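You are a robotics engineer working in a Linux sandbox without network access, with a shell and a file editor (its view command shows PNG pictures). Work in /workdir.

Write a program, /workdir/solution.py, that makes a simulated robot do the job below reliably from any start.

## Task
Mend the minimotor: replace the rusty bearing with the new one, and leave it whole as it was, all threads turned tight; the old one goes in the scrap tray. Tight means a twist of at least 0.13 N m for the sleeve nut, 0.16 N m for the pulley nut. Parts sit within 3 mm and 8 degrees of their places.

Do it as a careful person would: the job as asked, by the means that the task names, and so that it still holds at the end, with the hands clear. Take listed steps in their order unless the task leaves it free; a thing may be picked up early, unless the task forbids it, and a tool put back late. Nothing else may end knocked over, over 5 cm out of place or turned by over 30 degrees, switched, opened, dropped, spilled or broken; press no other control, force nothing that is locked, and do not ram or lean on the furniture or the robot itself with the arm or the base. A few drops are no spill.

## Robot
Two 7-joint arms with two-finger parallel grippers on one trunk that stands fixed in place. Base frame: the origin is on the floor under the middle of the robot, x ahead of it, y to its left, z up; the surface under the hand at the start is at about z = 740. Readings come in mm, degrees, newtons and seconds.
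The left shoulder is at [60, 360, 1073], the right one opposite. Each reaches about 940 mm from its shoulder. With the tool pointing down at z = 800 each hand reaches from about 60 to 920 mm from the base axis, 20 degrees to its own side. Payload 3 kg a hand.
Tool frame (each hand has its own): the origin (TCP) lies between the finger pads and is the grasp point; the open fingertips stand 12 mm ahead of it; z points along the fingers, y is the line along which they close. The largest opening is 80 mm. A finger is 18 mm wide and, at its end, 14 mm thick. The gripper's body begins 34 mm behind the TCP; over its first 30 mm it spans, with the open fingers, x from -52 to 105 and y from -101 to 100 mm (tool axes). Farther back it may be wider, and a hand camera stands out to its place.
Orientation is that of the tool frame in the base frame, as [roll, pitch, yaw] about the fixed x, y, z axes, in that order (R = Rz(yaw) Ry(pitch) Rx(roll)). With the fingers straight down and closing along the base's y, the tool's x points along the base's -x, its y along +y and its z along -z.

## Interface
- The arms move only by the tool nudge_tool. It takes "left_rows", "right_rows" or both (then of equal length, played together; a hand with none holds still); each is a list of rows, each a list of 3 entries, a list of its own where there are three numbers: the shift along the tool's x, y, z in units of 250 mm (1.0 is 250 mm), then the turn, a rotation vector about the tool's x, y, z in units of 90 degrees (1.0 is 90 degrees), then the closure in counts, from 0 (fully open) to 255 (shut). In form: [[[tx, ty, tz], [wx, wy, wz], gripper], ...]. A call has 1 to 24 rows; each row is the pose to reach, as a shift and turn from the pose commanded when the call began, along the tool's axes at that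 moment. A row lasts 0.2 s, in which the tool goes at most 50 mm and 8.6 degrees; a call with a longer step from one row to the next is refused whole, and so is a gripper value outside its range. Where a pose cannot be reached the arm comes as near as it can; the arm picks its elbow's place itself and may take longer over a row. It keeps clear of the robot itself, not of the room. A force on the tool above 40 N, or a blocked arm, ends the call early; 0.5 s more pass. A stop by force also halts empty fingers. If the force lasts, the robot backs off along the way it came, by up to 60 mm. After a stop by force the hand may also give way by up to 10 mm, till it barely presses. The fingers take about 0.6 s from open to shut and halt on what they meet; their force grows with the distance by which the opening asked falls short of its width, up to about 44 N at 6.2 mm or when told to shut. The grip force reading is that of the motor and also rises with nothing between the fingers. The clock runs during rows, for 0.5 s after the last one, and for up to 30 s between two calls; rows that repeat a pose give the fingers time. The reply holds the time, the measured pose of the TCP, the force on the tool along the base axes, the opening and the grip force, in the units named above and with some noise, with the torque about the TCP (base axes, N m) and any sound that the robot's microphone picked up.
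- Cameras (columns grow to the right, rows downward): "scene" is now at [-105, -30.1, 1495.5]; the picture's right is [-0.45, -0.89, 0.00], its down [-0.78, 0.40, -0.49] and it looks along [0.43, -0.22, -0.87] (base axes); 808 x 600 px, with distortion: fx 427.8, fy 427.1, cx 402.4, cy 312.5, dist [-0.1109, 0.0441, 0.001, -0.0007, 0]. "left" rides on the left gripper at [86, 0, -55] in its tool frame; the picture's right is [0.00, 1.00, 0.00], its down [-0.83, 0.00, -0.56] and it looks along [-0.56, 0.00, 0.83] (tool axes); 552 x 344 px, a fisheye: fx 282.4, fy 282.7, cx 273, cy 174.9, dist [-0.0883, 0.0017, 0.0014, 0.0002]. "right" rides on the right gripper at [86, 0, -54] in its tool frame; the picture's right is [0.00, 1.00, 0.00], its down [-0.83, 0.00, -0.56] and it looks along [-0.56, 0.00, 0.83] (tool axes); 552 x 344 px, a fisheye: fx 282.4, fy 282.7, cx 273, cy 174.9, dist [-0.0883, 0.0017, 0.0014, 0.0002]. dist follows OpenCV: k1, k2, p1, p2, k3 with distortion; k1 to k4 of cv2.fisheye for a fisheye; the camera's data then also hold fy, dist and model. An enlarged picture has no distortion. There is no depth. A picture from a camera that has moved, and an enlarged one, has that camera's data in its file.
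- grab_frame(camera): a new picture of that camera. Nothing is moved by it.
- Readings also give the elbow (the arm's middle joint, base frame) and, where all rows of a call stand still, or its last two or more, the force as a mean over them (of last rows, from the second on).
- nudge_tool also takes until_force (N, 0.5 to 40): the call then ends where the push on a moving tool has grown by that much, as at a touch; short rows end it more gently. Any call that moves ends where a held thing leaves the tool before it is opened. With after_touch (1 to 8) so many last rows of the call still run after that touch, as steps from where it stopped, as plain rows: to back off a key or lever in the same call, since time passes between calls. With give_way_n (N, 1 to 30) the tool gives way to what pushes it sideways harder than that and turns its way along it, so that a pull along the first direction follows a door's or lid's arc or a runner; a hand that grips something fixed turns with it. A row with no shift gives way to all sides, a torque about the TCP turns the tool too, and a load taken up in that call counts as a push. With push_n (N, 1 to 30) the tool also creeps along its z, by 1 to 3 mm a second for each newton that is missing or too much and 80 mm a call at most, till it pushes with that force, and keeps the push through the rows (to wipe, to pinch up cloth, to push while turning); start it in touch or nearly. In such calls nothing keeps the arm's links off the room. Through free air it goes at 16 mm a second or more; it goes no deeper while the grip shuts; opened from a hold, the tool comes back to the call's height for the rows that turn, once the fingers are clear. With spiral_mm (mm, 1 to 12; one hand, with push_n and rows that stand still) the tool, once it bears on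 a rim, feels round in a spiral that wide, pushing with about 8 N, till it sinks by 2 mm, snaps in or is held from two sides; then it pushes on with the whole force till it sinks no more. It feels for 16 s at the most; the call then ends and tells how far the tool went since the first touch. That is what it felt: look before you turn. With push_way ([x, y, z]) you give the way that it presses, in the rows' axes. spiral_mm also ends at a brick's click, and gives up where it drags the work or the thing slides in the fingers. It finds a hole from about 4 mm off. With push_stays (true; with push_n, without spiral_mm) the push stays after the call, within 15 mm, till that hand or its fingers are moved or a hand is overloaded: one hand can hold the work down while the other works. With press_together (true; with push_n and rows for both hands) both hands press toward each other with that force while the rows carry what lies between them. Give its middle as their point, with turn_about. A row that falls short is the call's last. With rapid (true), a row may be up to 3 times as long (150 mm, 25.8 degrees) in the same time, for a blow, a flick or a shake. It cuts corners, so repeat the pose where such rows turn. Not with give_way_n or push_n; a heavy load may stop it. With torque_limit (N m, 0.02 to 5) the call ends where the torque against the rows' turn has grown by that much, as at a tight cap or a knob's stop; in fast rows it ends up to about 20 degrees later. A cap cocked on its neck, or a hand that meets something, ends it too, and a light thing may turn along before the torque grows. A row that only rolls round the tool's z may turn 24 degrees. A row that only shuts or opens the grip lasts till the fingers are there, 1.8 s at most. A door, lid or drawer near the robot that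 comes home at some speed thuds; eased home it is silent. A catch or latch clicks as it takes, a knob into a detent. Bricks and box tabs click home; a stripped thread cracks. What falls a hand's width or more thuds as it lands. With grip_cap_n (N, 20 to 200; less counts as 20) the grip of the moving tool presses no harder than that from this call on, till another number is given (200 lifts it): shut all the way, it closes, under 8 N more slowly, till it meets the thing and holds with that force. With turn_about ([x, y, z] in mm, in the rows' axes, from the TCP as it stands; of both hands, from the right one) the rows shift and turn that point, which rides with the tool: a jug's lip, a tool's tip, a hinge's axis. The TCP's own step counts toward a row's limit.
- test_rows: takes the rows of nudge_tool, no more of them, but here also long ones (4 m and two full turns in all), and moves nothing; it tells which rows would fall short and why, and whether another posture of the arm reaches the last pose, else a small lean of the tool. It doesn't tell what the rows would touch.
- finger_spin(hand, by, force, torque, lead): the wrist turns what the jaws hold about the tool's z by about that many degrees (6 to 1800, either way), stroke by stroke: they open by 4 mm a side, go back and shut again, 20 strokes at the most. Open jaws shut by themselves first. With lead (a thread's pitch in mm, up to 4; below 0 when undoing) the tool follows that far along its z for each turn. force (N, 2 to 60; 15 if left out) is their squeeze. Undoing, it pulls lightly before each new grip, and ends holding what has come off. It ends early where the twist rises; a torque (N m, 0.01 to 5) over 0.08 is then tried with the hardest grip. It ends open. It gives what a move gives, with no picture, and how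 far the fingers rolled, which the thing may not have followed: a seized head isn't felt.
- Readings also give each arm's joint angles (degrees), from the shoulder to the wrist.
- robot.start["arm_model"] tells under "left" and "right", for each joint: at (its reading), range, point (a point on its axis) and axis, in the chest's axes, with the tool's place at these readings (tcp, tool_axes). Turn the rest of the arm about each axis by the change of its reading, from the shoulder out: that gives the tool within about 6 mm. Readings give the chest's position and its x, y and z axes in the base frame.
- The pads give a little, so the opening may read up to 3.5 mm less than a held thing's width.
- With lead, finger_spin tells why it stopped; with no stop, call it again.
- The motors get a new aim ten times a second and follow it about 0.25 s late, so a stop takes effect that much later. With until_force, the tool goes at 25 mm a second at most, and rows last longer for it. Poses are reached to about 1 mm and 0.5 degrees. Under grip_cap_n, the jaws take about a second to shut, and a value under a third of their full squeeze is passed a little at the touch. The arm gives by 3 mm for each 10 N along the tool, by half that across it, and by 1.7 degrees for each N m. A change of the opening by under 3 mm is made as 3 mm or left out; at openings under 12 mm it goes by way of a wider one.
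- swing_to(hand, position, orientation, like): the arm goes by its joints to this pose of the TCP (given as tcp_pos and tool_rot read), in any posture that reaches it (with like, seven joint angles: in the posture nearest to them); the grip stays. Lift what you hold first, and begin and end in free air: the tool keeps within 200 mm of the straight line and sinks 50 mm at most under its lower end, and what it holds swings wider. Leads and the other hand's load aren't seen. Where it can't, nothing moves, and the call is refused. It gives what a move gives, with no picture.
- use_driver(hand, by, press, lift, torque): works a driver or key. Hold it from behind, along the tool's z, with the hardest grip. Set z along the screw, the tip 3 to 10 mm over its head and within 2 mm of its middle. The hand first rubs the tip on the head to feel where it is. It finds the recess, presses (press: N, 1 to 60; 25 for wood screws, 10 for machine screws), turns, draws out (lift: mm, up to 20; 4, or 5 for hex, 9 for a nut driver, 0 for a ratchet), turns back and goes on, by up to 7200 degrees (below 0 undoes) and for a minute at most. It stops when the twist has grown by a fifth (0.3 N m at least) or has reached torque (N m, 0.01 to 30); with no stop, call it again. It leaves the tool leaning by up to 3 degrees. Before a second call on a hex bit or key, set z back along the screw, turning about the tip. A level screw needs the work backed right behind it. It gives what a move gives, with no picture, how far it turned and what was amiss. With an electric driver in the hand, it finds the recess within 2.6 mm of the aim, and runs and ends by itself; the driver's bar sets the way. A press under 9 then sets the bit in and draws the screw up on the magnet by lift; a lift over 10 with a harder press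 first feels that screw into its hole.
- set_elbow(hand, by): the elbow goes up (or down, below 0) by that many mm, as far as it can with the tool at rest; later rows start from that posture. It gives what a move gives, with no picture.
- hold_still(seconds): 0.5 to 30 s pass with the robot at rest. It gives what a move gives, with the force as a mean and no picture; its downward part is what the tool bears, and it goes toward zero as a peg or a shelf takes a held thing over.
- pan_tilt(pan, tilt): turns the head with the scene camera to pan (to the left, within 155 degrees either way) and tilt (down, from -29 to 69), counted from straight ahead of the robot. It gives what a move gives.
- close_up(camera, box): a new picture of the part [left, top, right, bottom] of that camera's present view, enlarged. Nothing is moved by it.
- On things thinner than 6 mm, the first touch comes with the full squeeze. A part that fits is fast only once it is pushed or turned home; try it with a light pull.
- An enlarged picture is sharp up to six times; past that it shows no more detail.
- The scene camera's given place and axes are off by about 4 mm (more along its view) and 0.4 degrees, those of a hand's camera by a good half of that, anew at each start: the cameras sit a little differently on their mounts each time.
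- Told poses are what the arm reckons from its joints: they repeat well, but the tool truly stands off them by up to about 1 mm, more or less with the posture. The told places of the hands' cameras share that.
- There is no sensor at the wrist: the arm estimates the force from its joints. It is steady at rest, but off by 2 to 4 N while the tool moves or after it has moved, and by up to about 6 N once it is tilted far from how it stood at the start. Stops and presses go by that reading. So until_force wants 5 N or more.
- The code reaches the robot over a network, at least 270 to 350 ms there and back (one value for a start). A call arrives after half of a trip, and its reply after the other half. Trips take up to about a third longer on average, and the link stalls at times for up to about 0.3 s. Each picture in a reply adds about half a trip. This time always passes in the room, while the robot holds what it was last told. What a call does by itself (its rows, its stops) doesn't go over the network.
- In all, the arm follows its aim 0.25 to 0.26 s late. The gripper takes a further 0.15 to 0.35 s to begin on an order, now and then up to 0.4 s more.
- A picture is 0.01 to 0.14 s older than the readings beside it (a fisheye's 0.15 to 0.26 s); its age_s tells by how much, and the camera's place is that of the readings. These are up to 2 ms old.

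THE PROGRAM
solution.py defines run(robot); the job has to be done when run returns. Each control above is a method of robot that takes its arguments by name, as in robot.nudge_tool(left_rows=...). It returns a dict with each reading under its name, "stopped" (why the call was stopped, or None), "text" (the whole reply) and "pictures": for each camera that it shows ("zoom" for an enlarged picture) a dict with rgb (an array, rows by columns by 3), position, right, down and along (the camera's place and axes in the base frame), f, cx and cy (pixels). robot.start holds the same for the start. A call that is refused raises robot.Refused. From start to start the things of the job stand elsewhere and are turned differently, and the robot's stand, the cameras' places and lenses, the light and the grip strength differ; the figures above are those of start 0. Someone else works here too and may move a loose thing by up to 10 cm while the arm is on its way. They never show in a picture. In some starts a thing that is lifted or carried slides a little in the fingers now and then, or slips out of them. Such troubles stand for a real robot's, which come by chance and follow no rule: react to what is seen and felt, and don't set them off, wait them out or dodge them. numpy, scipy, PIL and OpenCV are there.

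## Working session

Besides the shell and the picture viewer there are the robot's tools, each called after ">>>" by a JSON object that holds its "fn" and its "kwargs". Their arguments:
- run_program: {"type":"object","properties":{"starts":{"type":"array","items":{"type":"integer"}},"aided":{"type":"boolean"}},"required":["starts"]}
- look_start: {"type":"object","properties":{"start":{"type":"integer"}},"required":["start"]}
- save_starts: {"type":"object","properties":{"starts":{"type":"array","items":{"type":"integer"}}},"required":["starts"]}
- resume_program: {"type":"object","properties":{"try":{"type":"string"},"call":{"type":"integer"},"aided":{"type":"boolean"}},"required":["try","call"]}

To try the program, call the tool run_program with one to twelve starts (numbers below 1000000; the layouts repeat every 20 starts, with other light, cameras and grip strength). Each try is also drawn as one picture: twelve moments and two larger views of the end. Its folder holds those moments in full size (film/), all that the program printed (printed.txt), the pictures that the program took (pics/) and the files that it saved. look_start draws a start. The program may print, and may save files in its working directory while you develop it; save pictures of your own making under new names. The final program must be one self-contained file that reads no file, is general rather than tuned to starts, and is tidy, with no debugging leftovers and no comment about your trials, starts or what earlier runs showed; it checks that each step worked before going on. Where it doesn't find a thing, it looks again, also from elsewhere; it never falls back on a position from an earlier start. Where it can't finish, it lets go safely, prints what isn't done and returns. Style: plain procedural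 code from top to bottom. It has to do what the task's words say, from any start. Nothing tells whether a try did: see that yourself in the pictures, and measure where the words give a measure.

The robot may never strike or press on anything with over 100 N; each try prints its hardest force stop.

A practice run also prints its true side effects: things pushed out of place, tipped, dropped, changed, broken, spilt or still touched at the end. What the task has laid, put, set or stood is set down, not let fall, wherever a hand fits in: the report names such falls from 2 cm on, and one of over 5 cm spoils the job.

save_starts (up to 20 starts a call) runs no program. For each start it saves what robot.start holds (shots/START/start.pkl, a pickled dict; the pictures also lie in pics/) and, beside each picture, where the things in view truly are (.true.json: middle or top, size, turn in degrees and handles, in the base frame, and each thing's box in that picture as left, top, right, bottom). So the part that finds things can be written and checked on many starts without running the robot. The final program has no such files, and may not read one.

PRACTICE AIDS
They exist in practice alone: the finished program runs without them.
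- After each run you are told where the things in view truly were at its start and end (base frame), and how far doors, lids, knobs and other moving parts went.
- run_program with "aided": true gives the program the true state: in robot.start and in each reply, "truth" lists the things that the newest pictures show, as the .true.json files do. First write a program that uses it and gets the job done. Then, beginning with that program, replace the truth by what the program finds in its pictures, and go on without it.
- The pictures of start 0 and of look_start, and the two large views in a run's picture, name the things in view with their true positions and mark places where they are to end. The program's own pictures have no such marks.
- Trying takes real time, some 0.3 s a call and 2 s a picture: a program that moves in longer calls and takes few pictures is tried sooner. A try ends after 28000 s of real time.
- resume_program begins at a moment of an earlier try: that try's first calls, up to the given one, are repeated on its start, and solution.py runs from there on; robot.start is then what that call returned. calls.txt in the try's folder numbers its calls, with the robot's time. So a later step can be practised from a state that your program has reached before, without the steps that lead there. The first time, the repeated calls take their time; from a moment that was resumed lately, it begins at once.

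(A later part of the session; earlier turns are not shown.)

View /workdir/view/m0.png

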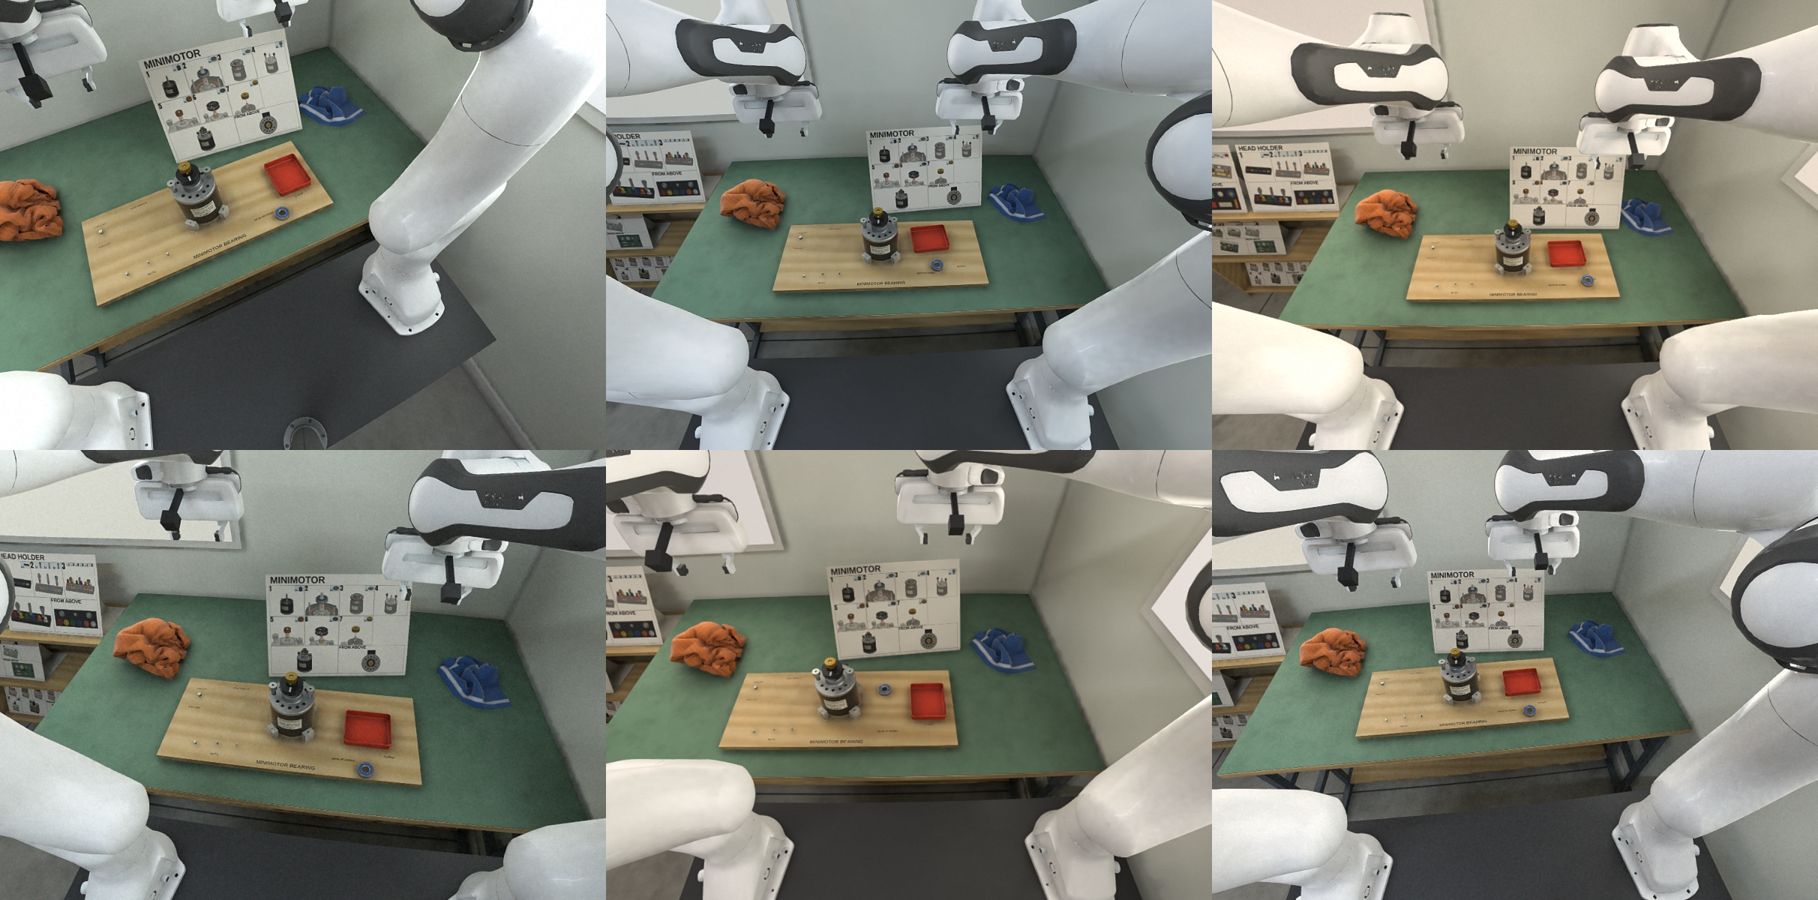

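```bash
cd /workdir; cat > dev/lib0.py <<'E'
import numpy as np, cv2, json, pickle
from scipy.spatial.transform import Rotation as Rot
from PIL import Image

def rot_of(rpy): return Rot.from_euler('xyz', rpy, degrees=True).as_matrix()
def down(yaw=0.0, lean=0.0):
    return Rot.from_euler('z', yaw, degrees=True).as_matrix() @ Rot.from_euler('y', lean, degrees=True).as_matrix() @ np.diag([-1., 1., -1.])
def project(cam, P):
    P = np.atleast_2d(np.asarray(P, float))
    d = P - cam['position']
    X = np.stack([d @ cam['right'], d @ cam['down'], d @ cam['along']], -1)
    f, fy = cam['f'], cam.get('fy', cam['f'])
    x, y = X[:, 0] / X[:, 2], X[:, 1] / X[:, 2]
    if cam.get('model') == 'fisheye':
        r = np.hypot(X[:, 0], X[:, 1]); th = np.arctan2(r, X[:, 2]); k = cam['dist']
        td = th * (1 + k[0] * th**2 + k[1] * th**4 + k[2] * th**6 + k[3] * th**8)
        x, y = td * X[:, 0] / np.maximum(r, 1e-9), td * X[:, 1] / np.maximum(r, 1e-9)
    elif cam.get('dist') is not None:
        k1, k2, p1, p2, k3 = cam['dist']; r2 = x * x + y * y; s = 1 + k1 * r2 + k2 * r2**2 + k3 * r2**3
        x, y = x * s + 2 * p1 * x * y + p2 * (r2 + 2 * x * x), y * s + p1 * (r2 + 2 * y * y) + 2 * p2 * x * y
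    return np.stack([f * x + cam['cx'], fy * y + cam['cy']], -1)
S = {}
def note(r):
    S.update({k: v for k, v in r.items() if k != 'pictures'}); return r
def pose(h): return np.array(S[h + '_tcp_pos'], float), rot_of(S[h + '_tool_rot'])
CMD = {}
GRIP = {'left': 0, 'right': 0}
def move(robot, h, p, R=None, step=40, **kw):
    for _ in range(3):
        p0, R0 = pose(h)
        R1 = R0 if R is None else R
        d = R0.T @ (np.asarray(p, float) - p0); w = Rot.from_matrix(R0.T @ R1).as_rotvec(degrees=True)
        n = max(1, int(np.ceil(np.linalg.norm(d) / step)), int(np.ceil(np.linalg.norm(w) / 8)))
        m = min(n, 24)
        rows = [[(d * (i + 1) / n / 250).tolist(), (w * (i + 1) / n / 90).tolist(), GRIP[h]] for i in range(m)]
        r = note(robot.nudge_tool(**{h + '_rows': rows}, **kw))
        if n == m: return r
def zoom_at(robot, camname, cam, P, half):
    u, v = project(cam, P)[0]
    return robot.close_up(camera=camname, box=[int(u - half), int(v - half*0.75), int(u + half), int(v + half*0.75)])
E
cat dev/lib0.py > solution.py; cat >> solution.py <<'E'

def run(robot):
    note(robot.start)
    cam = robot.start['pictures']['scene']
    r = robot.close_up(camera='scene', box=[175, 30, 410, 215]); print(r['text'], {k:(v if k!='rgb' else v.shape) for k,v in r['pictures']['zoom'].items()})
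    for b in ([185,70,275,140],[290,50,385,125],[205,125,305,200],[280,100,400,190],[210,205,320,310],[110,250,260,410]):
        robot.close_up(camera='scene', box=b)
    r = move(robot, 'right', [560, -200, 1030], down(0, -25))
    print(r['text'], r['pictures'].keys())
    r = robot.grab_frame(camera='right')
    print(r['text'])
    r = robot.close_up(camera='right', box=[130,60,420,260]);print(r['text'], {k:(v if k!='rgb' else v.shape) for k,v in r['pictures']['zoom'].items()})
    for b in ([130,60,280,160],[270,60,420,160],[130,150,280,260],[270,150,420,260]):
        robot.close_up(camera='right', box=b)
    r = move(robot, 'left', [430, -5, 1010], down(0))
    r = robot.grab_frame(camera='left')
    zoom_at(robot, 'left', r['pictures']['left'], [455,-5,900], 110)
E
```

```text
(no output)
```

>>> {"fn": "run_program", "kwargs": {"starts": [0], "aided": true}}

```text
start 0: the program ran to its end; ended at 11 s after 17 calls; force stops 0; side effects: none; picture: runs/002_start0/film.png
truly, at the start (base frame, mm): end shield middle [455.0, -5.0, 871.0], turned -90.0 degrees; drive pulley middle [455.0, -5.0, 911.0], turned -90.0 degrees; new bearing middle [338.0, -190.0, 763.0], turned 171.0 degrees; sleeve nut middle [455.0, 40.0, 885.0], turned -90.0 degrees; sleeve nut middle [455.0, -50.0, 885.0], turned -90.0 degrees; pulley nut middle [455.0, -5.0, 931.0], turned -90.0 degrees; rebuild scrap top [450.0, -260.0, 761.0], turned -90.0 degrees; minimotor leaflet middle [742.0, -201.0, 873.0], turned -96.0 degrees; minimotor body middle [467.0, -5.0, 846.0], turned -90.0 degrees; scrap tray middle [450.0, -260.0, 768.0], turned -90.0 degrees; bearing kit board middle [445.0, -5.0, 763.0], turned -90.0 degrees
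truly, at the end (base frame, mm): end shield middle [455.0, -5.0, 871.0], turned -90.0 degrees; drive pulley middle [455.0, -5.0, 911.0], turned -90.0 degrees; new bearing middle [338.0, -190.0, 763.0], turned 171.0 degrees; sleeve nut middle [455.0, 40.0, 885.0], turned -90.0 degrees; sleeve nut middle [455.0, -50.0, 885.0], turned -90.0 degrees; pulley nut middle [455.0, -5.0, 931.0], turned -90.0 degrees; rebuild scrap top [450.0, -260.0, 761.0], turned -90.0 degrees; minimotor body middle [467.0, -5.0, 846.0], turned -90.0 degrees; bearing kit board middle [445.0, -5.0, 763.0], turned -90.0 degrees; minimotor leaflet middle [742.0, -201.0, 873.0], turned -96.0 degrees; scrap tray middle [450.0, -260.0, 768.0], turned -90.0 degrees
2.96 times; it has an f, cx and cy of its own {'position': array([-105. ,  -30.1, 1495.5]), 'right': array([-0.4546, -0.8907,  0.    ]), 'down': array([-0.7781,  0.3971, -0.4867]), 'along': array([ 0.4335, -0.2213, -0.8736]), 'f': 1266.4, 'cx': 750.3, 'cy': 893.8, 'age_s': 0.047, 'rgb': (603, 808, 3)}
clock: 5.0
left_tcp_pos: [502.7, 134.1, 1160.1]
left_tool_rot: [179.9, -0.1, 179.9]
left_ft_force: [-0.1, -0.4, 1.1]
left_moment: [-0.01, -0.12, 0.03]
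left_width: 80.0
left_grip_force: 0.0
left_joint angles: [20.3, -11.5, 6.2, 118.2, 1.3, 73.3, 25.9]
left_elbow: [73.1, 346.0, 1399.1]
right_tcp_pos: [559.9, -200.8, 1029.7]
right_tool_rot: [-179.7, 25.0, 180.0]
right_ft_force: [0.6, -0.2, 0.7]
right_moment: [-0.17, -0.02, 0.12]
right_width: 80.0
right_grip_force: 0.0
right_joint angles: [4.9, -9.2, 13.1, 143.8, -15.6, 22.2, 31.5]
right_elbow: [87.0, -338.8, 1398.1]
right joints allow a turn about the tool's z of: [90.0, -250.0]
chest position: [-0.3, -0.2, 1072.9]
chest axes: [[1.0, 0.0, 0.0001], [0.0, 1.0, 0.0002], [-0.0001, -0.0002, 1.0]]
head pan, tilt: [-27.0, 60.9] dict_keys([])
taken
1.53 times; it has an f, cx and cy of its own {'position': array([ 459.1, -199.4, 1044.6]), 'right': array([ 0.    ,  1.    , -0.0023]), 'down': array([0.5122, 0.0019, 0.8589]), 'along': array([ 0.8589, -0.0012, -0.5122]), 'f': 433.1, 'cx': 270.8, 'cy': 307.8, 'age_s': 0.253, 'rgb': (552, 552, 3)}
```

```bash
cd /workdir; ls -R runs/002_start0; cat runs/002_start0/calls.txt; head -c 1500 runs/002_start0/printed.txt
```

```text
runs/002_start0:
calls.txt
film
film.png
pics
printed.txt
solution.py

runs/002_start0/film:
00_0s.png
01_0s.png
02_5s.png
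03_5s.png
04_5s.png
05_5s.png
06_11s.png
07_11s.png
08_11s.png
09_11s.png
10_11s.png
11_11s.png

runs/002_start0/pics:
000_left.json
000_left.png
000_right.json
000_right.png
000_scene.json
000_scene.png
001_zoom.json
001_zoom.png
002_zoom.json
002_zoom.png
003_zoom.json
003_zoom.png
004_zoom.json
004_zoom.png
005_zoom.json
005_zoom.png
006_zoom.json
006_zoom.png
007_zoom.json
007_zoom.png
009_right.json
009_right.png
011_zoom.json
011_zoom.png
012_zoom.json
012_zoom.png
013_zoom.json
013_zoom.png
014_zoom.json
014_zoom.png
015_zoom.json
015_zoom.png
017_left.json
017_left.png
018_zoom.json
018_zoom.png
1 0.2 s close_up
2 0.7 s close_up
3 1.2 s close_up
4 1.6 s close_up
5 2.1 s close_up
6 2.6 s close_up
7 3.1 s close_up
8 5.0 s nudge_tool
9 5.3 s grab_frame
10 5.8 s close_up
11 6.2 s close_up
12 6.7 s close_up
13 7.2 s close_up
14 7.7 s close_up
15 9.8 s nudge_tool
16 10.2 s grab_frame
17 10.7 s close_up
2.96 times; it has an f, cx and cy of its own {'position': array([-105. ,  -30.1, 1495.5]), 'right': array([-0.4546, -0.8907,  0.    ]), 'down': array([-0.7781,  0.3971, -0.4867]), 'along': array([ 0.4335, -0.2213, -0.8736]), 'f': 1266.4, 'cx': 750.3, 'cy': 893.8, 'age_s': 0.047, 'rgb': (603, 808, 3)}
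clock: 5.0
left_tcp_pos: [502.7, 134.1, 1160.1]
left_tool_rot: [179.9, -0.1, 179.9]
left_ft_force: [-0.1, -0.4, 1.1]
left_moment: [-0.01, -0.12, 0.03]
left_width: 80.0
left_grip_force: 0.0
left_joint angles: [20.3, -11.5, 6.2, 118.2, 1.3, 73.3, 25.9]
left_elbow: [73.1, 346.0, 1399.1]
right_tcp_pos: [559.9, -200.8, 1029.7]
right_tool_rot: [-179.7, 25.0, 180.0]
right_ft_force: [0.6, -0.2, 0.7]
right_moment: [-0.17, -0.02, 0.12]
right_width: 80.0
right_grip_force: 0.0
right_joint angles: [4.9, -9.2, 13.1, 143.8, -15.6, 22.2, 31.5]
right_elbow: [87.0, -338.8, 1398.1]
right joints allow a turn about the tool's z of: [90.0, -250.0]
chest position: [-0.3, -0.2, 1072.9]
chest axes: [[1.0, 0.0, 0.0001], [0.0, 1.0, 0.0002], [-0.0001, -0.0002, 1.0]]
head pan, tilt: [-27.0, 60.9] dict_keys([])
taken
1.53 times; it has an f, cx and cy of its own {'position': array([ 459.1, -199.4, 1044.6]), 'right': array([ 0.    ,  1.    , -0.0023]), 'down': array([0.5122, 0.0019, 0.8589]), 'along': array([ 0.8589, -0.0012, -0.5122]), 'f': 433.1, 'cx': 270.8, 'cy': 307.8, 'age_s': 0.253, 'rgb': (552, 552, 3)}
```

View /workdir/runs/002_start0/film.png

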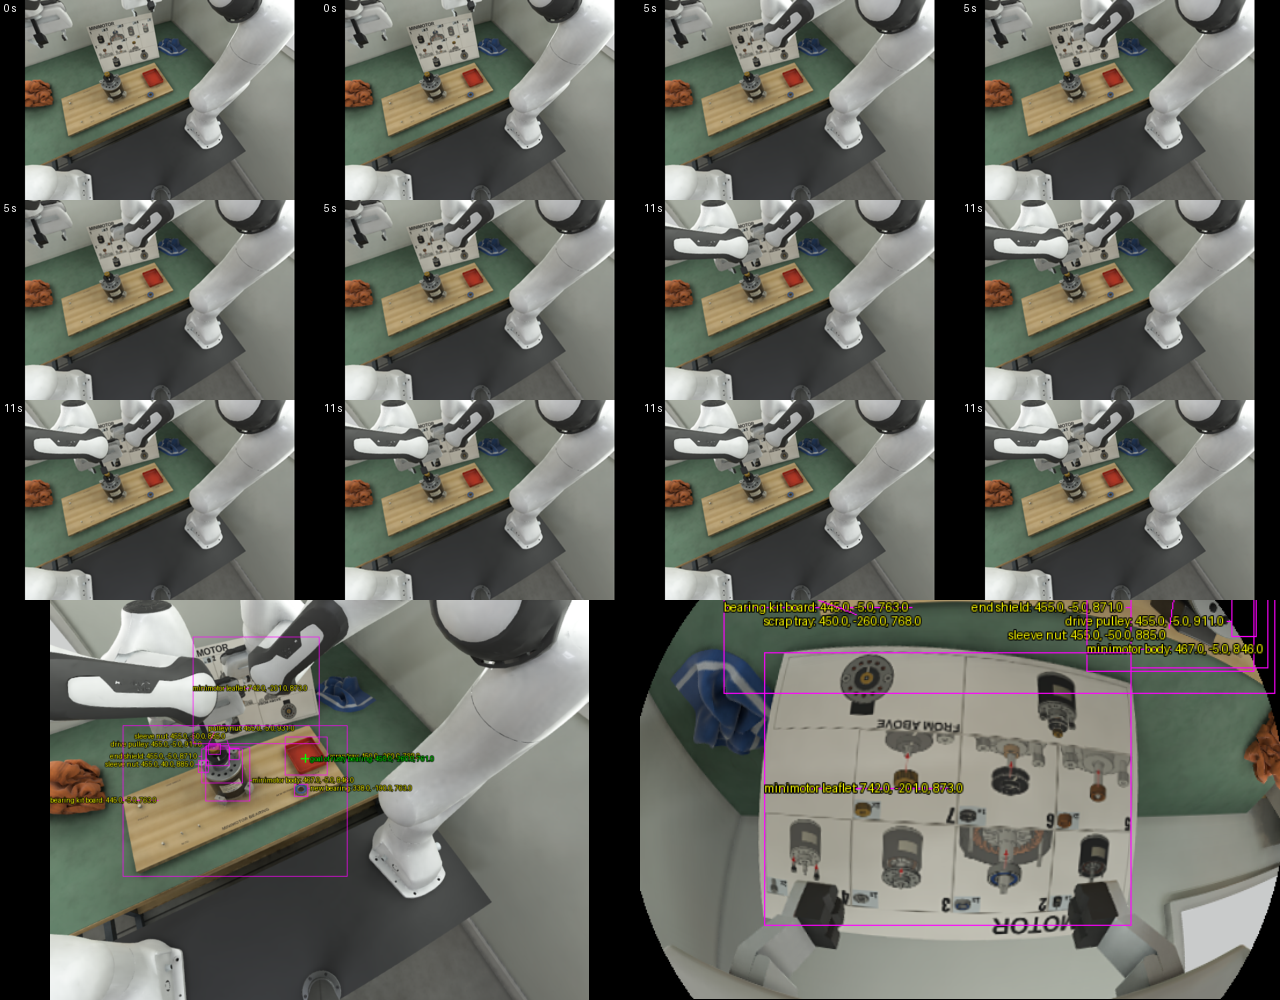

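```bash
cd /workdir; python3 -c "
from PIL import Image
p='runs/002_start0/pics/'
ims=[Image.open(p+f'{i:03d}_zoom.png') for i in (2,3,4,5)]
W=Image.new('RGB',(1616,1206))
for j,im in enumerate(ims): W.paste(im,((j%2)*808,(j//2)*603))
W.save('view/a.png')
ims=[Image.open(p+f'{i:03d}_zoom.png').rotate(180) for i in (15,14,13,12)]
print([i.size for i in ims])
W=Image.new('RGB',(1104,1104))
for j,im in enumerate(ims): W.paste(im,((j%2)*552,(j//2)*552))
W.save('view/b.png')
"
```

```text
[(552, 552), (552, 552), (552, 552), (552, 552)]
```

View /workdir/view/a.png

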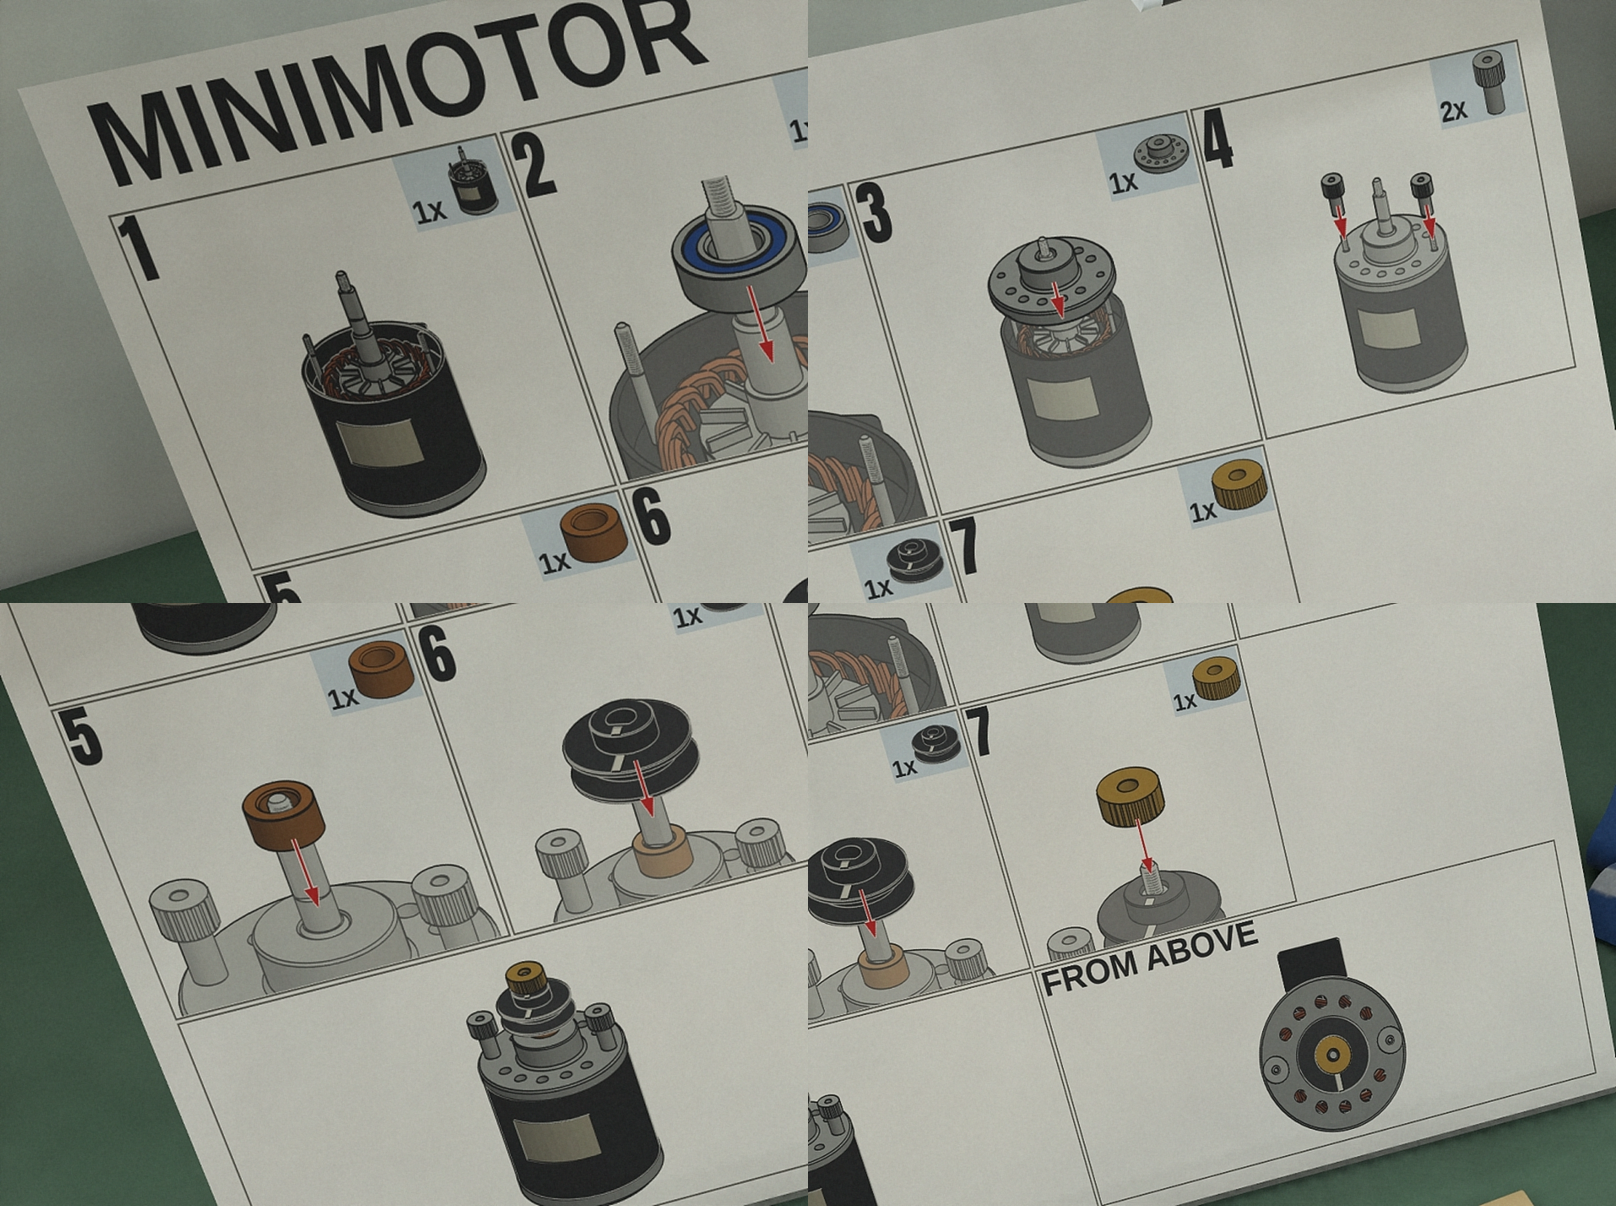

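View /workdir/view/b.png

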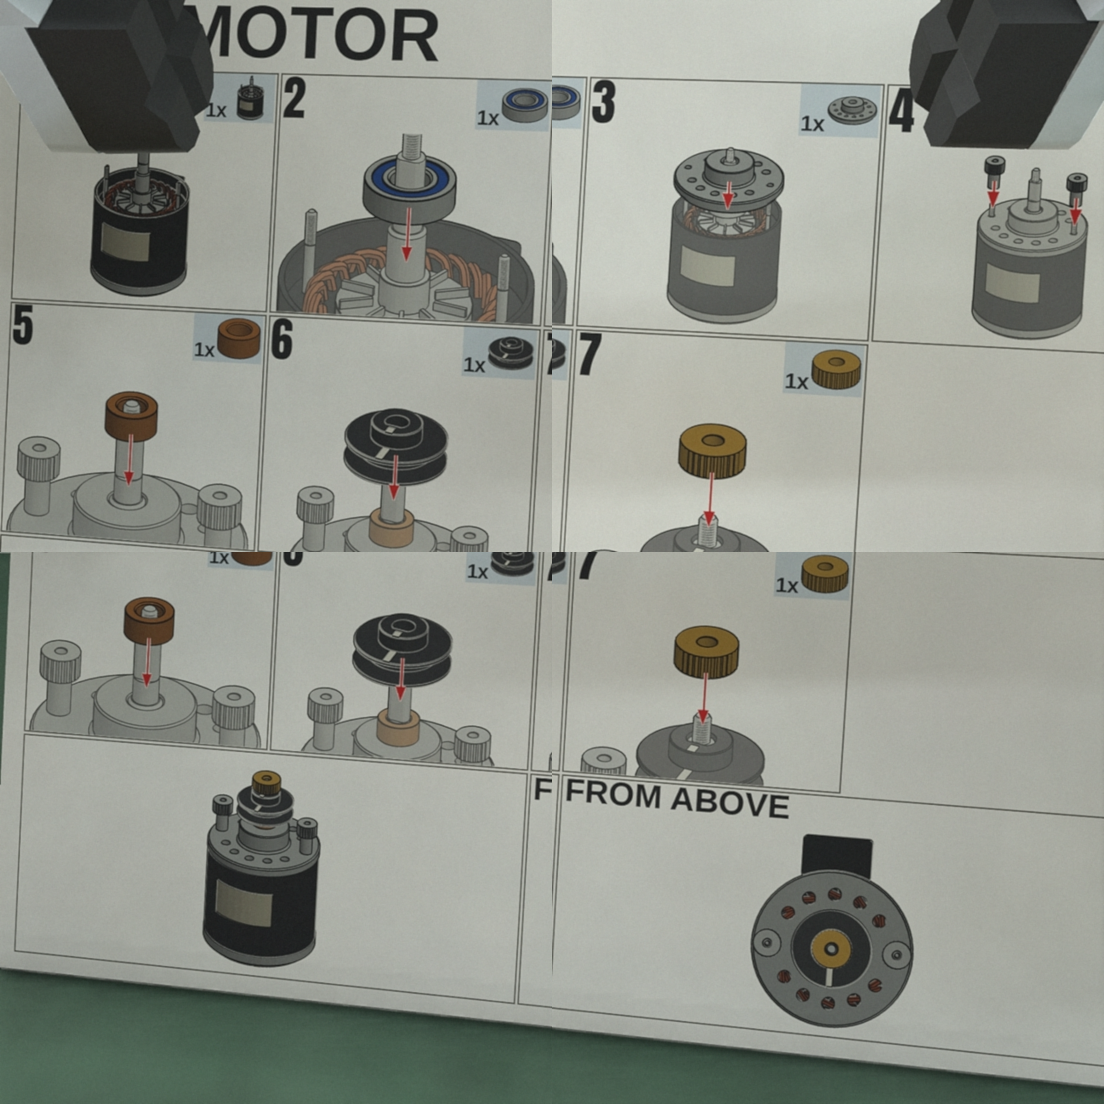

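```bash
cd /workdir; python3 -c "
from PIL import Image
p='runs/002_start0/pics/'
ims=[Image.open(p+f'{i:03d}_zoom.png') for i in (6,7,18)]+[Image.open(p+'017_left.png')]
print([i.size for i in ims])
W=Image.new('RGB',(1616,1360))
for j,im in enumerate(ims): W.paste(im,((j%2)*808,(j//2)*808))
W.save('view/a.png')
"
```

```text
[(808, 603), (808, 603), (552, 552), (552, 344)]
```

View /workdir/view/a.png

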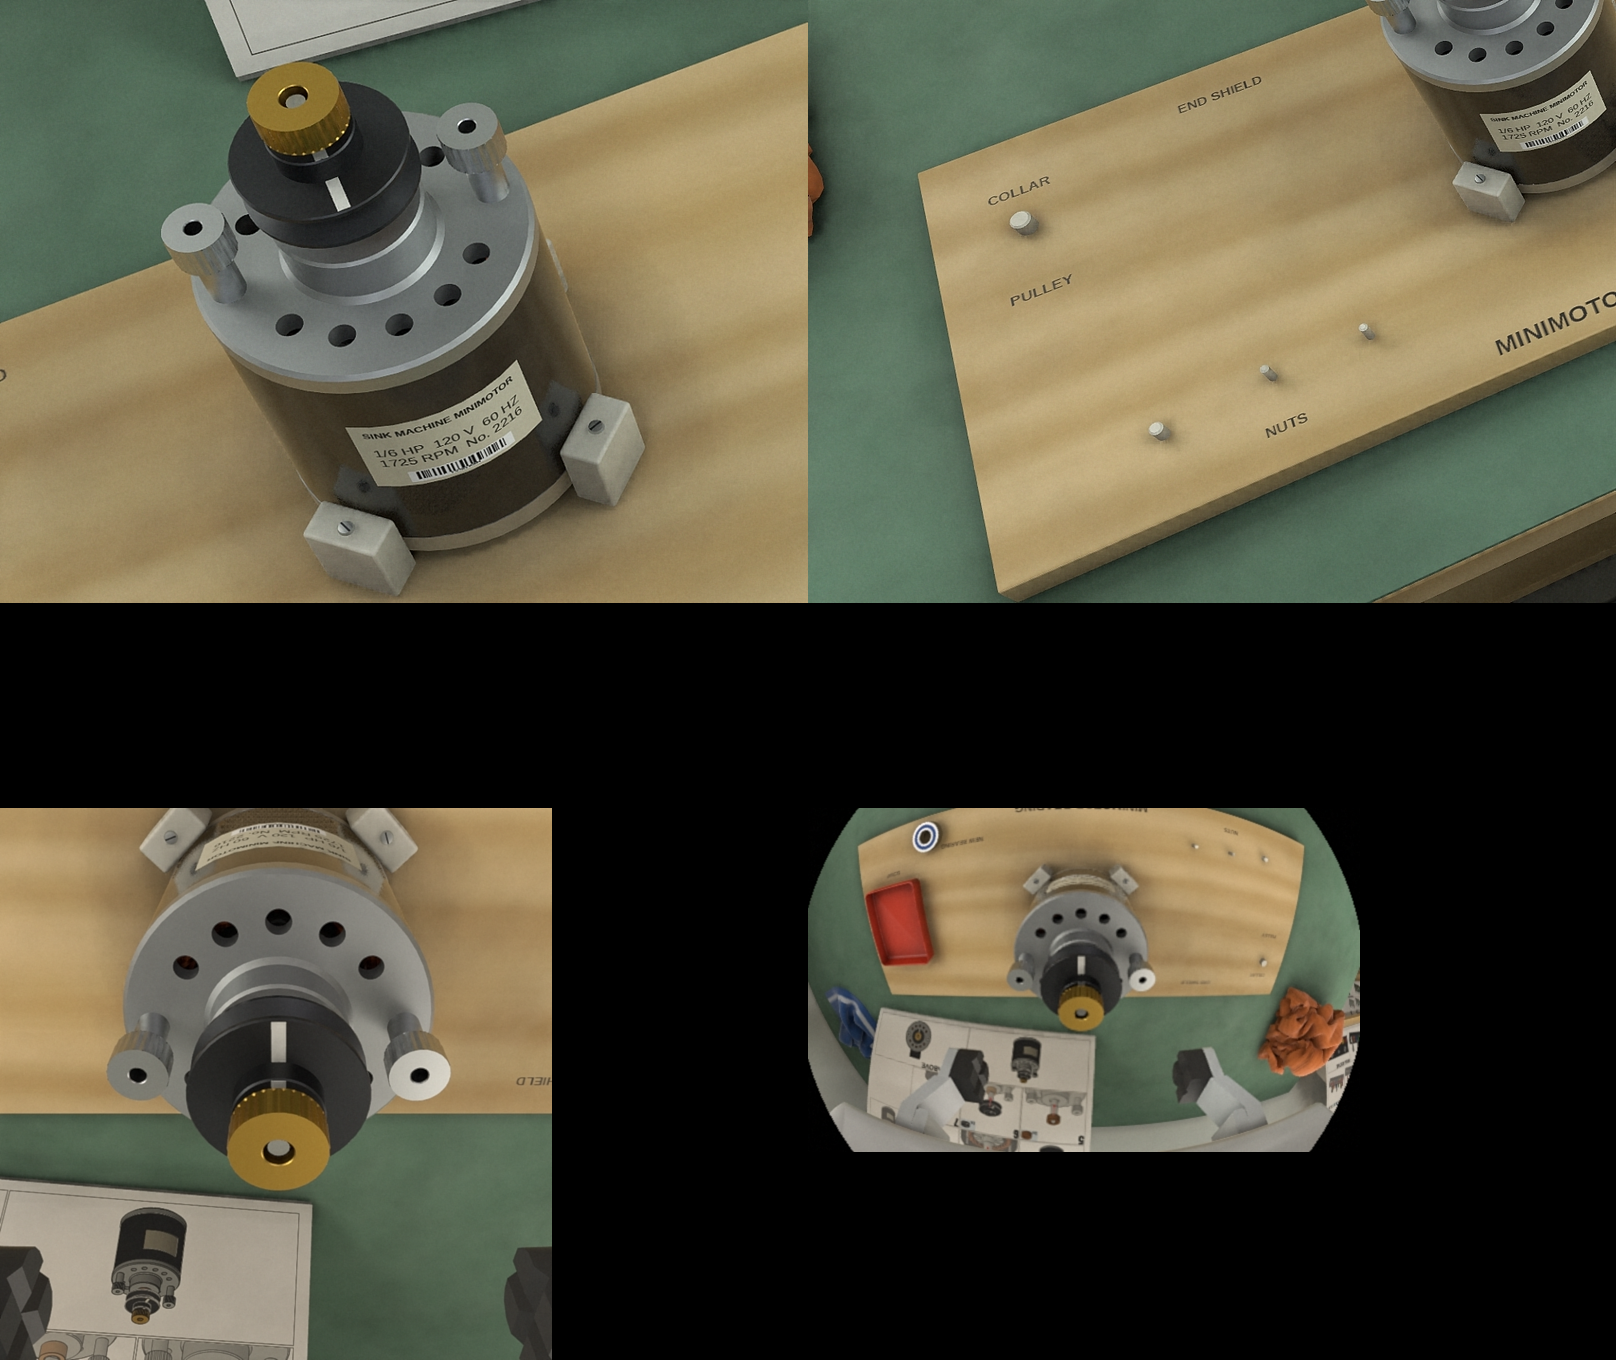

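```bash
cd /workdir; cat >> dev/lib0.py <<'E'
def short(r, h, tag=''):
    keep = [l for l in r['text'].split('\n') if not l.startswith(('left_','right_','chest','head','clock','left joints','right joints'))]
    print(tag, 't', r.get('clock'), r.get(h+'_tcp_pos'), r.get(h+'_tool_rot'), 'F', r.get(h+'_ft_force'), 'M', r.get(h+'_moment'), 'w', r.get(h+'_width'), 'g', r.get(h+'_grip_force'), 'stop', r['stopped'], keep, list(r['pictures']))
def grip(robot, h, width, **kw):
    GRIP[h] = int(round(np.clip(255 * (1 - width / 80), 0, 255)))
    return note(robot.nudge_tool(**{h + '_rows': [[[0,0,0],[0,0,0],GRIP[h]]]}, **kw))
def goto(robot, h, p, R=None, **kw):
    move(robot, h, p, R, **kw)
    return move(robot, h, p, R)
def truth(robot, cam='scene', names=None):
    r = robot.grab_frame(camera=cam)
    for t in r.get('truth', []):
        if t['name'] not in ('minimotor leaflet','bearing kit board','rebuild scrap'):
            print('    ', {k:v for k,v in t.items() if k not in ('box',)})
    return r
def look(robot, h, P, half=60):
    r = robot.grab_frame(camera=h)
    u, v = project(r['pictures'][h], P)[0]
    return robot.close_up(camera=h, box=[int(u - half), int(v - half), int(u + half), int(v + half)])
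E
cat dev/lib0.py > solution.py; cat >> solution.py <<'E'

def run(robot):
    note(robot.start); h='left'
    print(robot.start['truth'])
    short(move(robot, h, [455, -5, 1000], down(0)), h)
    short(move(robot, h, [455, -5, 1000], down(0)), h)
    short(move(robot, h, [455, -5, 1000], down(0)), h)
    short(grip(robot, h, 45), h)
    short(move(robot, h, [455, -5, 935], down(0)), h)
    short(move(robot, h, [455, -5, 935], down(0)), h)
    look(robot, h, [455,-5,930], 90)
    short(grip(robot, h, 0), h)
    look(robot, h, [455,-5,930], 90)
    r = note(robot.finger_spin(hand=h, by=-360, force=30, torque=0.6, lead=-1.25)); short(r, h); print(r.keys())
    truth(robot, h)
    look(robot, h, [455,-5,930], 90)
    r = note(robot.finger_spin(hand=h, by=-1800, force=30, lead=-1.25)); short(r, h)
    truth(robot, h)
    look(robot, h, [455,-5,930], 90)
E
```

```text
(no output)
```

>>> {"fn": "run_program", "kwargs": {"starts": [0], "aided": true}}

```text
start 0: the program crashed; ended at 10 s after 8 calls; force stops 0; side effects: none; picture: runs/003_start0/film.png
truly, at the start (base frame, mm): end shield middle [455.0, -5.0, 871.0], turned -90.0 degrees; drive pulley middle [455.0, -5.0, 911.0], turned -90.0 degrees; new bearing middle [338.0, -190.0, 763.0], turned 171.0 degrees; sleeve nut middle [455.0, 40.0, 885.0], turned -90.0 degrees; sleeve nut middle [455.0, -50.0, 885.0], turned -90.0 degrees; pulley nut middle [455.0, -5.0, 931.0], turned -90.0 degrees; rebuild scrap top [450.0, -260.0, 761.0], turned -90.0 degrees; minimotor leaflet middle [742.0, -201.0, 873.0], turned -96.0 degrees; minimotor body middle [467.0, -5.0, 846.0], turned -90.0 degrees; scrap tray middle [450.0, -260.0, 768.0], turned -90.0 degrees; bearing kit board middle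 [445.0, -5.0, 763.0], turned -90.0 degrees
truly, at the end (base frame, mm): end shield middle [455.0, -5.0, 871.0], turned -90.0 degrees; drive pulley middle [455.0, -5.0, 911.0], turned -90.0 degrees; new bearing middle [338.0, -190.0, 763.0], turned 171.0 degrees; sleeve nut middle [455.0, 40.0, 885.0], turned -90.0 degrees; sleeve nut middle [455.0, -50.0, 885.0], turned -90.0 degrees; pulley nut middle [455.0, -5.0, 931.0], turned -90.0 degrees; rebuild scrap top [450.0, -260.0, 761.0], turned -90.0 degrees; minimotor body middle [467.0, -5.0, 846.0], turned -90.0 degrees; bearing kit board middle [445.0, -5.0, 763.0], turned -90.0 degrees; scrap tray middle [450.0, -260.0, 768.0], turned -90.0 degrees; minimotor leaflet middle [742.0, -201.0, 873.0], turned -96.0 degrees
 nut', 'centre': [455.0, -50.0, 885.0], 'size': [20.0, 20.0, 32.0], 'yaw': -90.0, 'tilt': 0, 'foot_top_z': [869.0, 901.0]}, {'name': 'pulley nut', 'centre': [455.0, -5.0, 931.0], 'size': [28.0, 28.0, 14.0], 'yaw': -90.0, 'tilt': 0, 'foot_top_z': [924.0, 938.0]}, {'name': 'rebuild scrap', 'top': [450.0, -260.0, 761.0], 'size': [94.0, 114.0], 'yaw': -90.0}, {'name': 'minimotor leaflet', 'centre': [742.0, -201.0, 873.0], 'size': [420.0, 193.0, 265.0], 'yaw': -96.0, 'tilt': 0, 'foot_top_z': [740.0, 1005.0]}, {'name': 'minimotor body', 'centre': [467.0, -5.0, 846.0], 'size': [112.0, 136.0, 179.0], 'yaw': -90.0, 'tilt': 0, 'foot_top_z': [757.0, 936.0]}, {'name': 'scrap tray', 'centre': [450.0, -260.0, 768.0], 'size': [100.0, 120.0, 22.0], 'yaw': -90.0, 'tilt': 0, 'foot_top_z': [757.0, 779.0]}, {'name': 'bearing kit board', 'centre': [445.0, -5.0, 763.0], 'size': [660.0, 270.0, 47.0], 'yaw': -90.0, 'tilt': 0, 'foot_top_z': [740.0, 787.0]}]
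 t 2.7 [455.1, -4.9, 1000.0] [-180.0, 0.0, 180.0] F [1.2, -1.0, 2.5] M [0.05, 0.1, -0.08] w 80.0 g 0.0 stop None [] []
 t 4.4 [455.1, -4.9, 999.9] [179.9, 0.0, 180.0] F [1.2, -1.0, 2.5] M [0.05, 0.09, -0.06] w 80.0 g 0.0 stop None [] []
 t 5.5 [454.5, -5.7, 1000.1] [179.9, 0.0, 179.9] F [1.3, 0.5, 2.4] M [-0.05, 0.13, 0.0] w 80.0 g 0.1 stop None [] []
 t 6.9 [454.6, -5.7, 1000.0] [179.9, 0.0, 179.9] F [1.2, 0.6, 2.5] M [-0.06, 0.16, 0.01] w 45.0 g 0.0 stop None [] []
 t 8.2 [454.9, -4.5, 935.6] [179.9, -0.1, 179.9] F [1.6, 0.0, 4.7] M [-0.06, 0.12, -0.01] w 45.0 g 0.1 stop None [] []
 t 9.2 [455.8, -5.0, 934.6] [-179.4, 0.2, 179.9] F [0.3, 0.5, 0.7] M [-0.13, 0.01, -0.03] w 45.0 g 0.0 stop None [] []
Traceback (most recent call last):
  File "solution.py", line 70, in run
    look(robot, h, [455,-5,930], 90)
    ~~~~^^^^^^^^^^^^^^^^^^^^^^^^^^^^
  File "solution.py", line 59, in look
    return robot.close_up(camera=h, box=[int(u - half), int(v - half), int(u + half), int(v + half)])
           ~~~~~~~~~~~~~~^^^^^^^^^^^^^^^^^^^^^^^^^^^^^^^^^^^^^^^^^^^^^^^^^^^^^^^^^^^^^^^^^^^^^^^^^^^^
Refused: 370 is not a number from 0 to 344
```

```bash
cd /workdir; python3 - <<'E'
s=open('dev/lib0.py').read()
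s=s.replace("""    return robot.close_up(camera=h, box=[int(u - half), int(v - half), int(u + half), int(v + half)])""","""    H, W = r['pictures'][h]['rgb'].shape[:2]
    u = np.clip(u, half, W - half); v = np.clip(v, half, H - half)
    return robot.close_up(camera=h, box=[int(u - half), int(v - half), int(u + half), int(v + half)])""")
open('dev/lib0.py','w').write(s)
E
cat dev/lib0.py > solution.py; cat >> solution.py <<'E'

def run(robot):
    note(robot.start); h='left'
    short(move(robot, h, [455, -5, 1000], down(0)), h)
    def raw(d, n=1, rep=0, tag=''):
        rows=[[(np.array(d)*(i+1)/n/250).tolist(),[0,0,0],0] for i in range(n)]
        rows+= [rows[-1]]*rep
        r=note(robot.nudge_tool(left_rows=rows))
        print(tag,d,n,rep,r['clock'],r['left_tcp_pos'],r['left_tool_rot'],r['left_ft_force'],r['left_joint angles'])
    for i in range(4): raw([0,0,0])
    for i in range(2): raw([0,0,0],1,5)
    for i in range(8): raw([0.2,0,0])
    for i in range(8): raw([-0.2,0,0])
    for i in range(6): raw([0,0.3,0])
    for i in range(6): raw([0,-0.3,0])
    for i in range(4):
        raw([0,0,-20],2); raw([0,0,20],2)
    for i in range(3):
        raw([0,0,-20],10); raw([0,0,20],10)
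    for i in range(3):
        raw([0,0,-20],2,5); raw([0,0,20],2,5)
    for i in range(3):
        raw([0,100,0],3); raw([0,-100,0],3)
    r=robot.hold_still(seconds=2); print(r['left_tcp_pos'],r['left_tool_rot'])
E
```

```text
(no output)
```

>>> {"fn": "run_program", "kwargs": {"starts": [0], "aided": true}}

```text
start 0: the program ran to its end; ended at 92 s after 62 calls; force stops 0; side effects: none; picture: runs/004_start0/film.png
truly, at the start (base frame, mm): end shield middle [455.0, -5.0, 871.0], turned -90.0 degrees; drive pulley middle [455.0, -5.0, 911.0], turned -90.0 degrees; new bearing middle [338.0, -190.0, 763.0], turned 171.0 degrees; sleeve nut middle [455.0, 40.0, 885.0], turned -90.0 degrees; sleeve nut middle [455.0, -50.0, 885.0], turned -90.0 degrees; pulley nut middle [455.0, -5.0, 931.0], turned -90.0 degrees; rebuild scrap top [450.0, -260.0, 761.0], turned -90.0 degrees; minimotor leaflet middle [742.0, -201.0, 873.0], turned -96.0 degrees; minimotor body middle [467.0, -5.0, 846.0], turned -90.0 degrees; scrap tray middle [450.0, -260.0, 768.0], turned -90.0 degrees; bearing kit board middle [445.0, -5.0, 763.0], turned -90.0 degrees
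truly, at the end (base frame, mm): end shield middle [455.0, -5.0, 871.0], turned -90.0 degrees; drive pulley middle [455.0, -5.0, 911.0], turned -90.0 degrees; new bearing middle [338.0, -190.0, 763.0], turned 171.0 degrees; sleeve nut middle [455.0, 40.0, 885.0], turned -90.0 degrees; sleeve nut middle [455.0, -50.0, 885.0], turned -90.0 degrees; pulley nut middle [455.0, -5.0, 931.0], turned -90.0 degrees; rebuild scrap top [450.0, -260.0, 761.0], turned -90.0 degrees; minimotor body middle [467.0, -5.0, 846.0], turned -90.0 degrees; bearing kit board middle [445.0, -5.0, 763.0], turned -90.0 degrees; minimotor leaflet middle [742.0, -201.0, 873.0], turned -96.0 degrees; scrap tray middle [450.0, -260.0, 768.0], turned -90.0 degrees
5.7, 1020.0] [-180.0, 0.0, 179.9] [0.8, -0.4, 0.7] [26.8, 1.7, 16.1, 124.4, -0.6, 54.0, 43.2]
 [0, 0, 20] 2 0 49.7 [455.0, -5.4, 999.7] [179.9, -0.1, 179.9] [2.0, -2.0, 2.8] [26.9, 3.3, 16.1, 125.7, -1.2, 51.3, 43.6]
 [0, 0, -20] 10 0 52.5 [455.2, -5.7, 1019.6] [-180.0, 0.0, 180.0] [2.5, -0.9, 0.1] [26.8, 1.8, 16.1, 124.4, -0.6, 53.9, 43.2]
 [0, 0, 20] 10 0 55.3 [455.1, -5.6, 999.6] [179.9, -0.1, 179.9] [1.3, -0.3, 2.2] [26.8, 3.3, 16.1, 125.7, -1.2, 51.2, 43.6]
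 [0, 0, -20] 10 0 58.1 [455.1, -5.3, 1020.5] [-180.0, 0.0, 179.9] [0.7, 0.9, 0.0] [26.7, 1.7, 16.2, 124.4, -0.6, 54.1, 43.1]
 [0, 0, 20] 10 0 60.9 [454.9, -5.4, 999.8] [179.9, -0.1, 179.9] [1.6, -0.1, 3.5] [26.7, 3.3, 16.2, 125.8, -1.2, 51.2, 43.6]
 [0, 0, -20] 10 0 63.8 [454.9, -5.3, 1019.8] [-180.0, 0.0, 180.0] [0.9, 1.0, 1.0] [26.6, 1.7, 16.2, 124.4, -0.6, 54.0, 43.2]
 [0, 0, 20] 10 0 66.6 [455.0, -5.3, 1000.2] [179.9, -0.1, 179.9] [3.2, -1.2, 3.7] [26.7, 3.3, 16.2, 125.7, -1.2, 51.2, 43.6]
 [0, 0, -20] 2 5 68.8 [455.0, -5.4, 1020.2] [179.9, 0.0, 180.0] [3.1, -0.3, 0.5] [26.6, 1.7, 16.3, 124.4, -0.6, 54.0, 43.2]
 [0, 0, 20] 2 5 71.1 [455.2, -5.5, 1000.3] [179.9, 0.0, 179.9] [0.4, -1.4, 3.2] [26.6, 3.3, 16.3, 125.7, -1.2, 51.2, 43.6]
 [0, 0, -20] 2 5 73.4 [454.9, -5.6, 1019.9] [179.9, 0.0, 179.9] [1.6, -0.2, 0.7] [26.5, 1.7, 16.3, 124.4, -0.6, 54.0, 43.2]
 [0, 0, 20] 2 5 75.7 [455.0, -5.4, 1000.4] [179.9, 0.0, 180.0] [0.9, -1.6, 1.5] [26.6, 3.3, 16.3, 125.7, -1.2, 51.2, 43.6]
 [0, 0, -20] 2 5 78.0 [455.1, -5.7, 1020.3] [179.9, 0.0, 179.9] [0.6, -1.8, 1.2] [26.5, 1.7, 16.4, 124.4, -0.6, 54.1, 43.2]
 [0, 0, 20] 2 5 80.3 [455.2, -5.3, 1000.5] [179.9, 0.0, 179.9] [2.1, -0.6, 3.4] [26.5, 3.2, 16.4, 125.7, -1.2, 51.3, 43.6]
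 [0, 100, 0] 3 0 81.8 [454.6, 95.0, 1000.1] [-179.9, 0.0, 179.9] [1.4, -1.9, 1.6] [22.0, -7.2, 11.8, 138.1, 2.1, 48.9, 32.2]
 [0, -100, 0] 3 0 83.2 [455.4, -5.4, 1000.1] [179.7, -0.1, 180.0] [0.4, 0.4, 2.9] [26.0, 3.4, 16.9, 125.5, -1.4, 51.5, 43.8]
 [0, 100, 0] 3 0 84.7 [455.0, 95.3, 999.3] [-179.9, 0.0, 179.9] [1.2, -1.6, 2.6] [21.4, -7.1, 12.3, 138.1, 2.1, 48.9, 32.1]
 [0, -100, 0] 3 0 86.1 [455.1, -6.1, 999.5] [179.7, -0.1, -180.0] [-0.1, -1.0, 2.7] [25.5, 3.5, 17.5, 125.5, -1.5, 51.4, 43.9]
 [0, 100, 0] 3 0 87.5 [454.9, 94.8, 999.9] [-179.9, 0.0, 179.9] [2.9, -0.3, 1.3] [20.9, -7.1, 12.8, 138.0, 2.2, 49.0, 32.1]
 [0, -100, 0] 3 0 89.2 [454.5, -5.1, 999.8] [179.7, -0.1, -180.0] [1.5, -0.5, 1.9] [25.0, 3.3, 18.0, 125.7, -1.5, 51.4, 43.9]
[454.9, -4.6, 999.9] [179.9, 0.0, -180.0]
```

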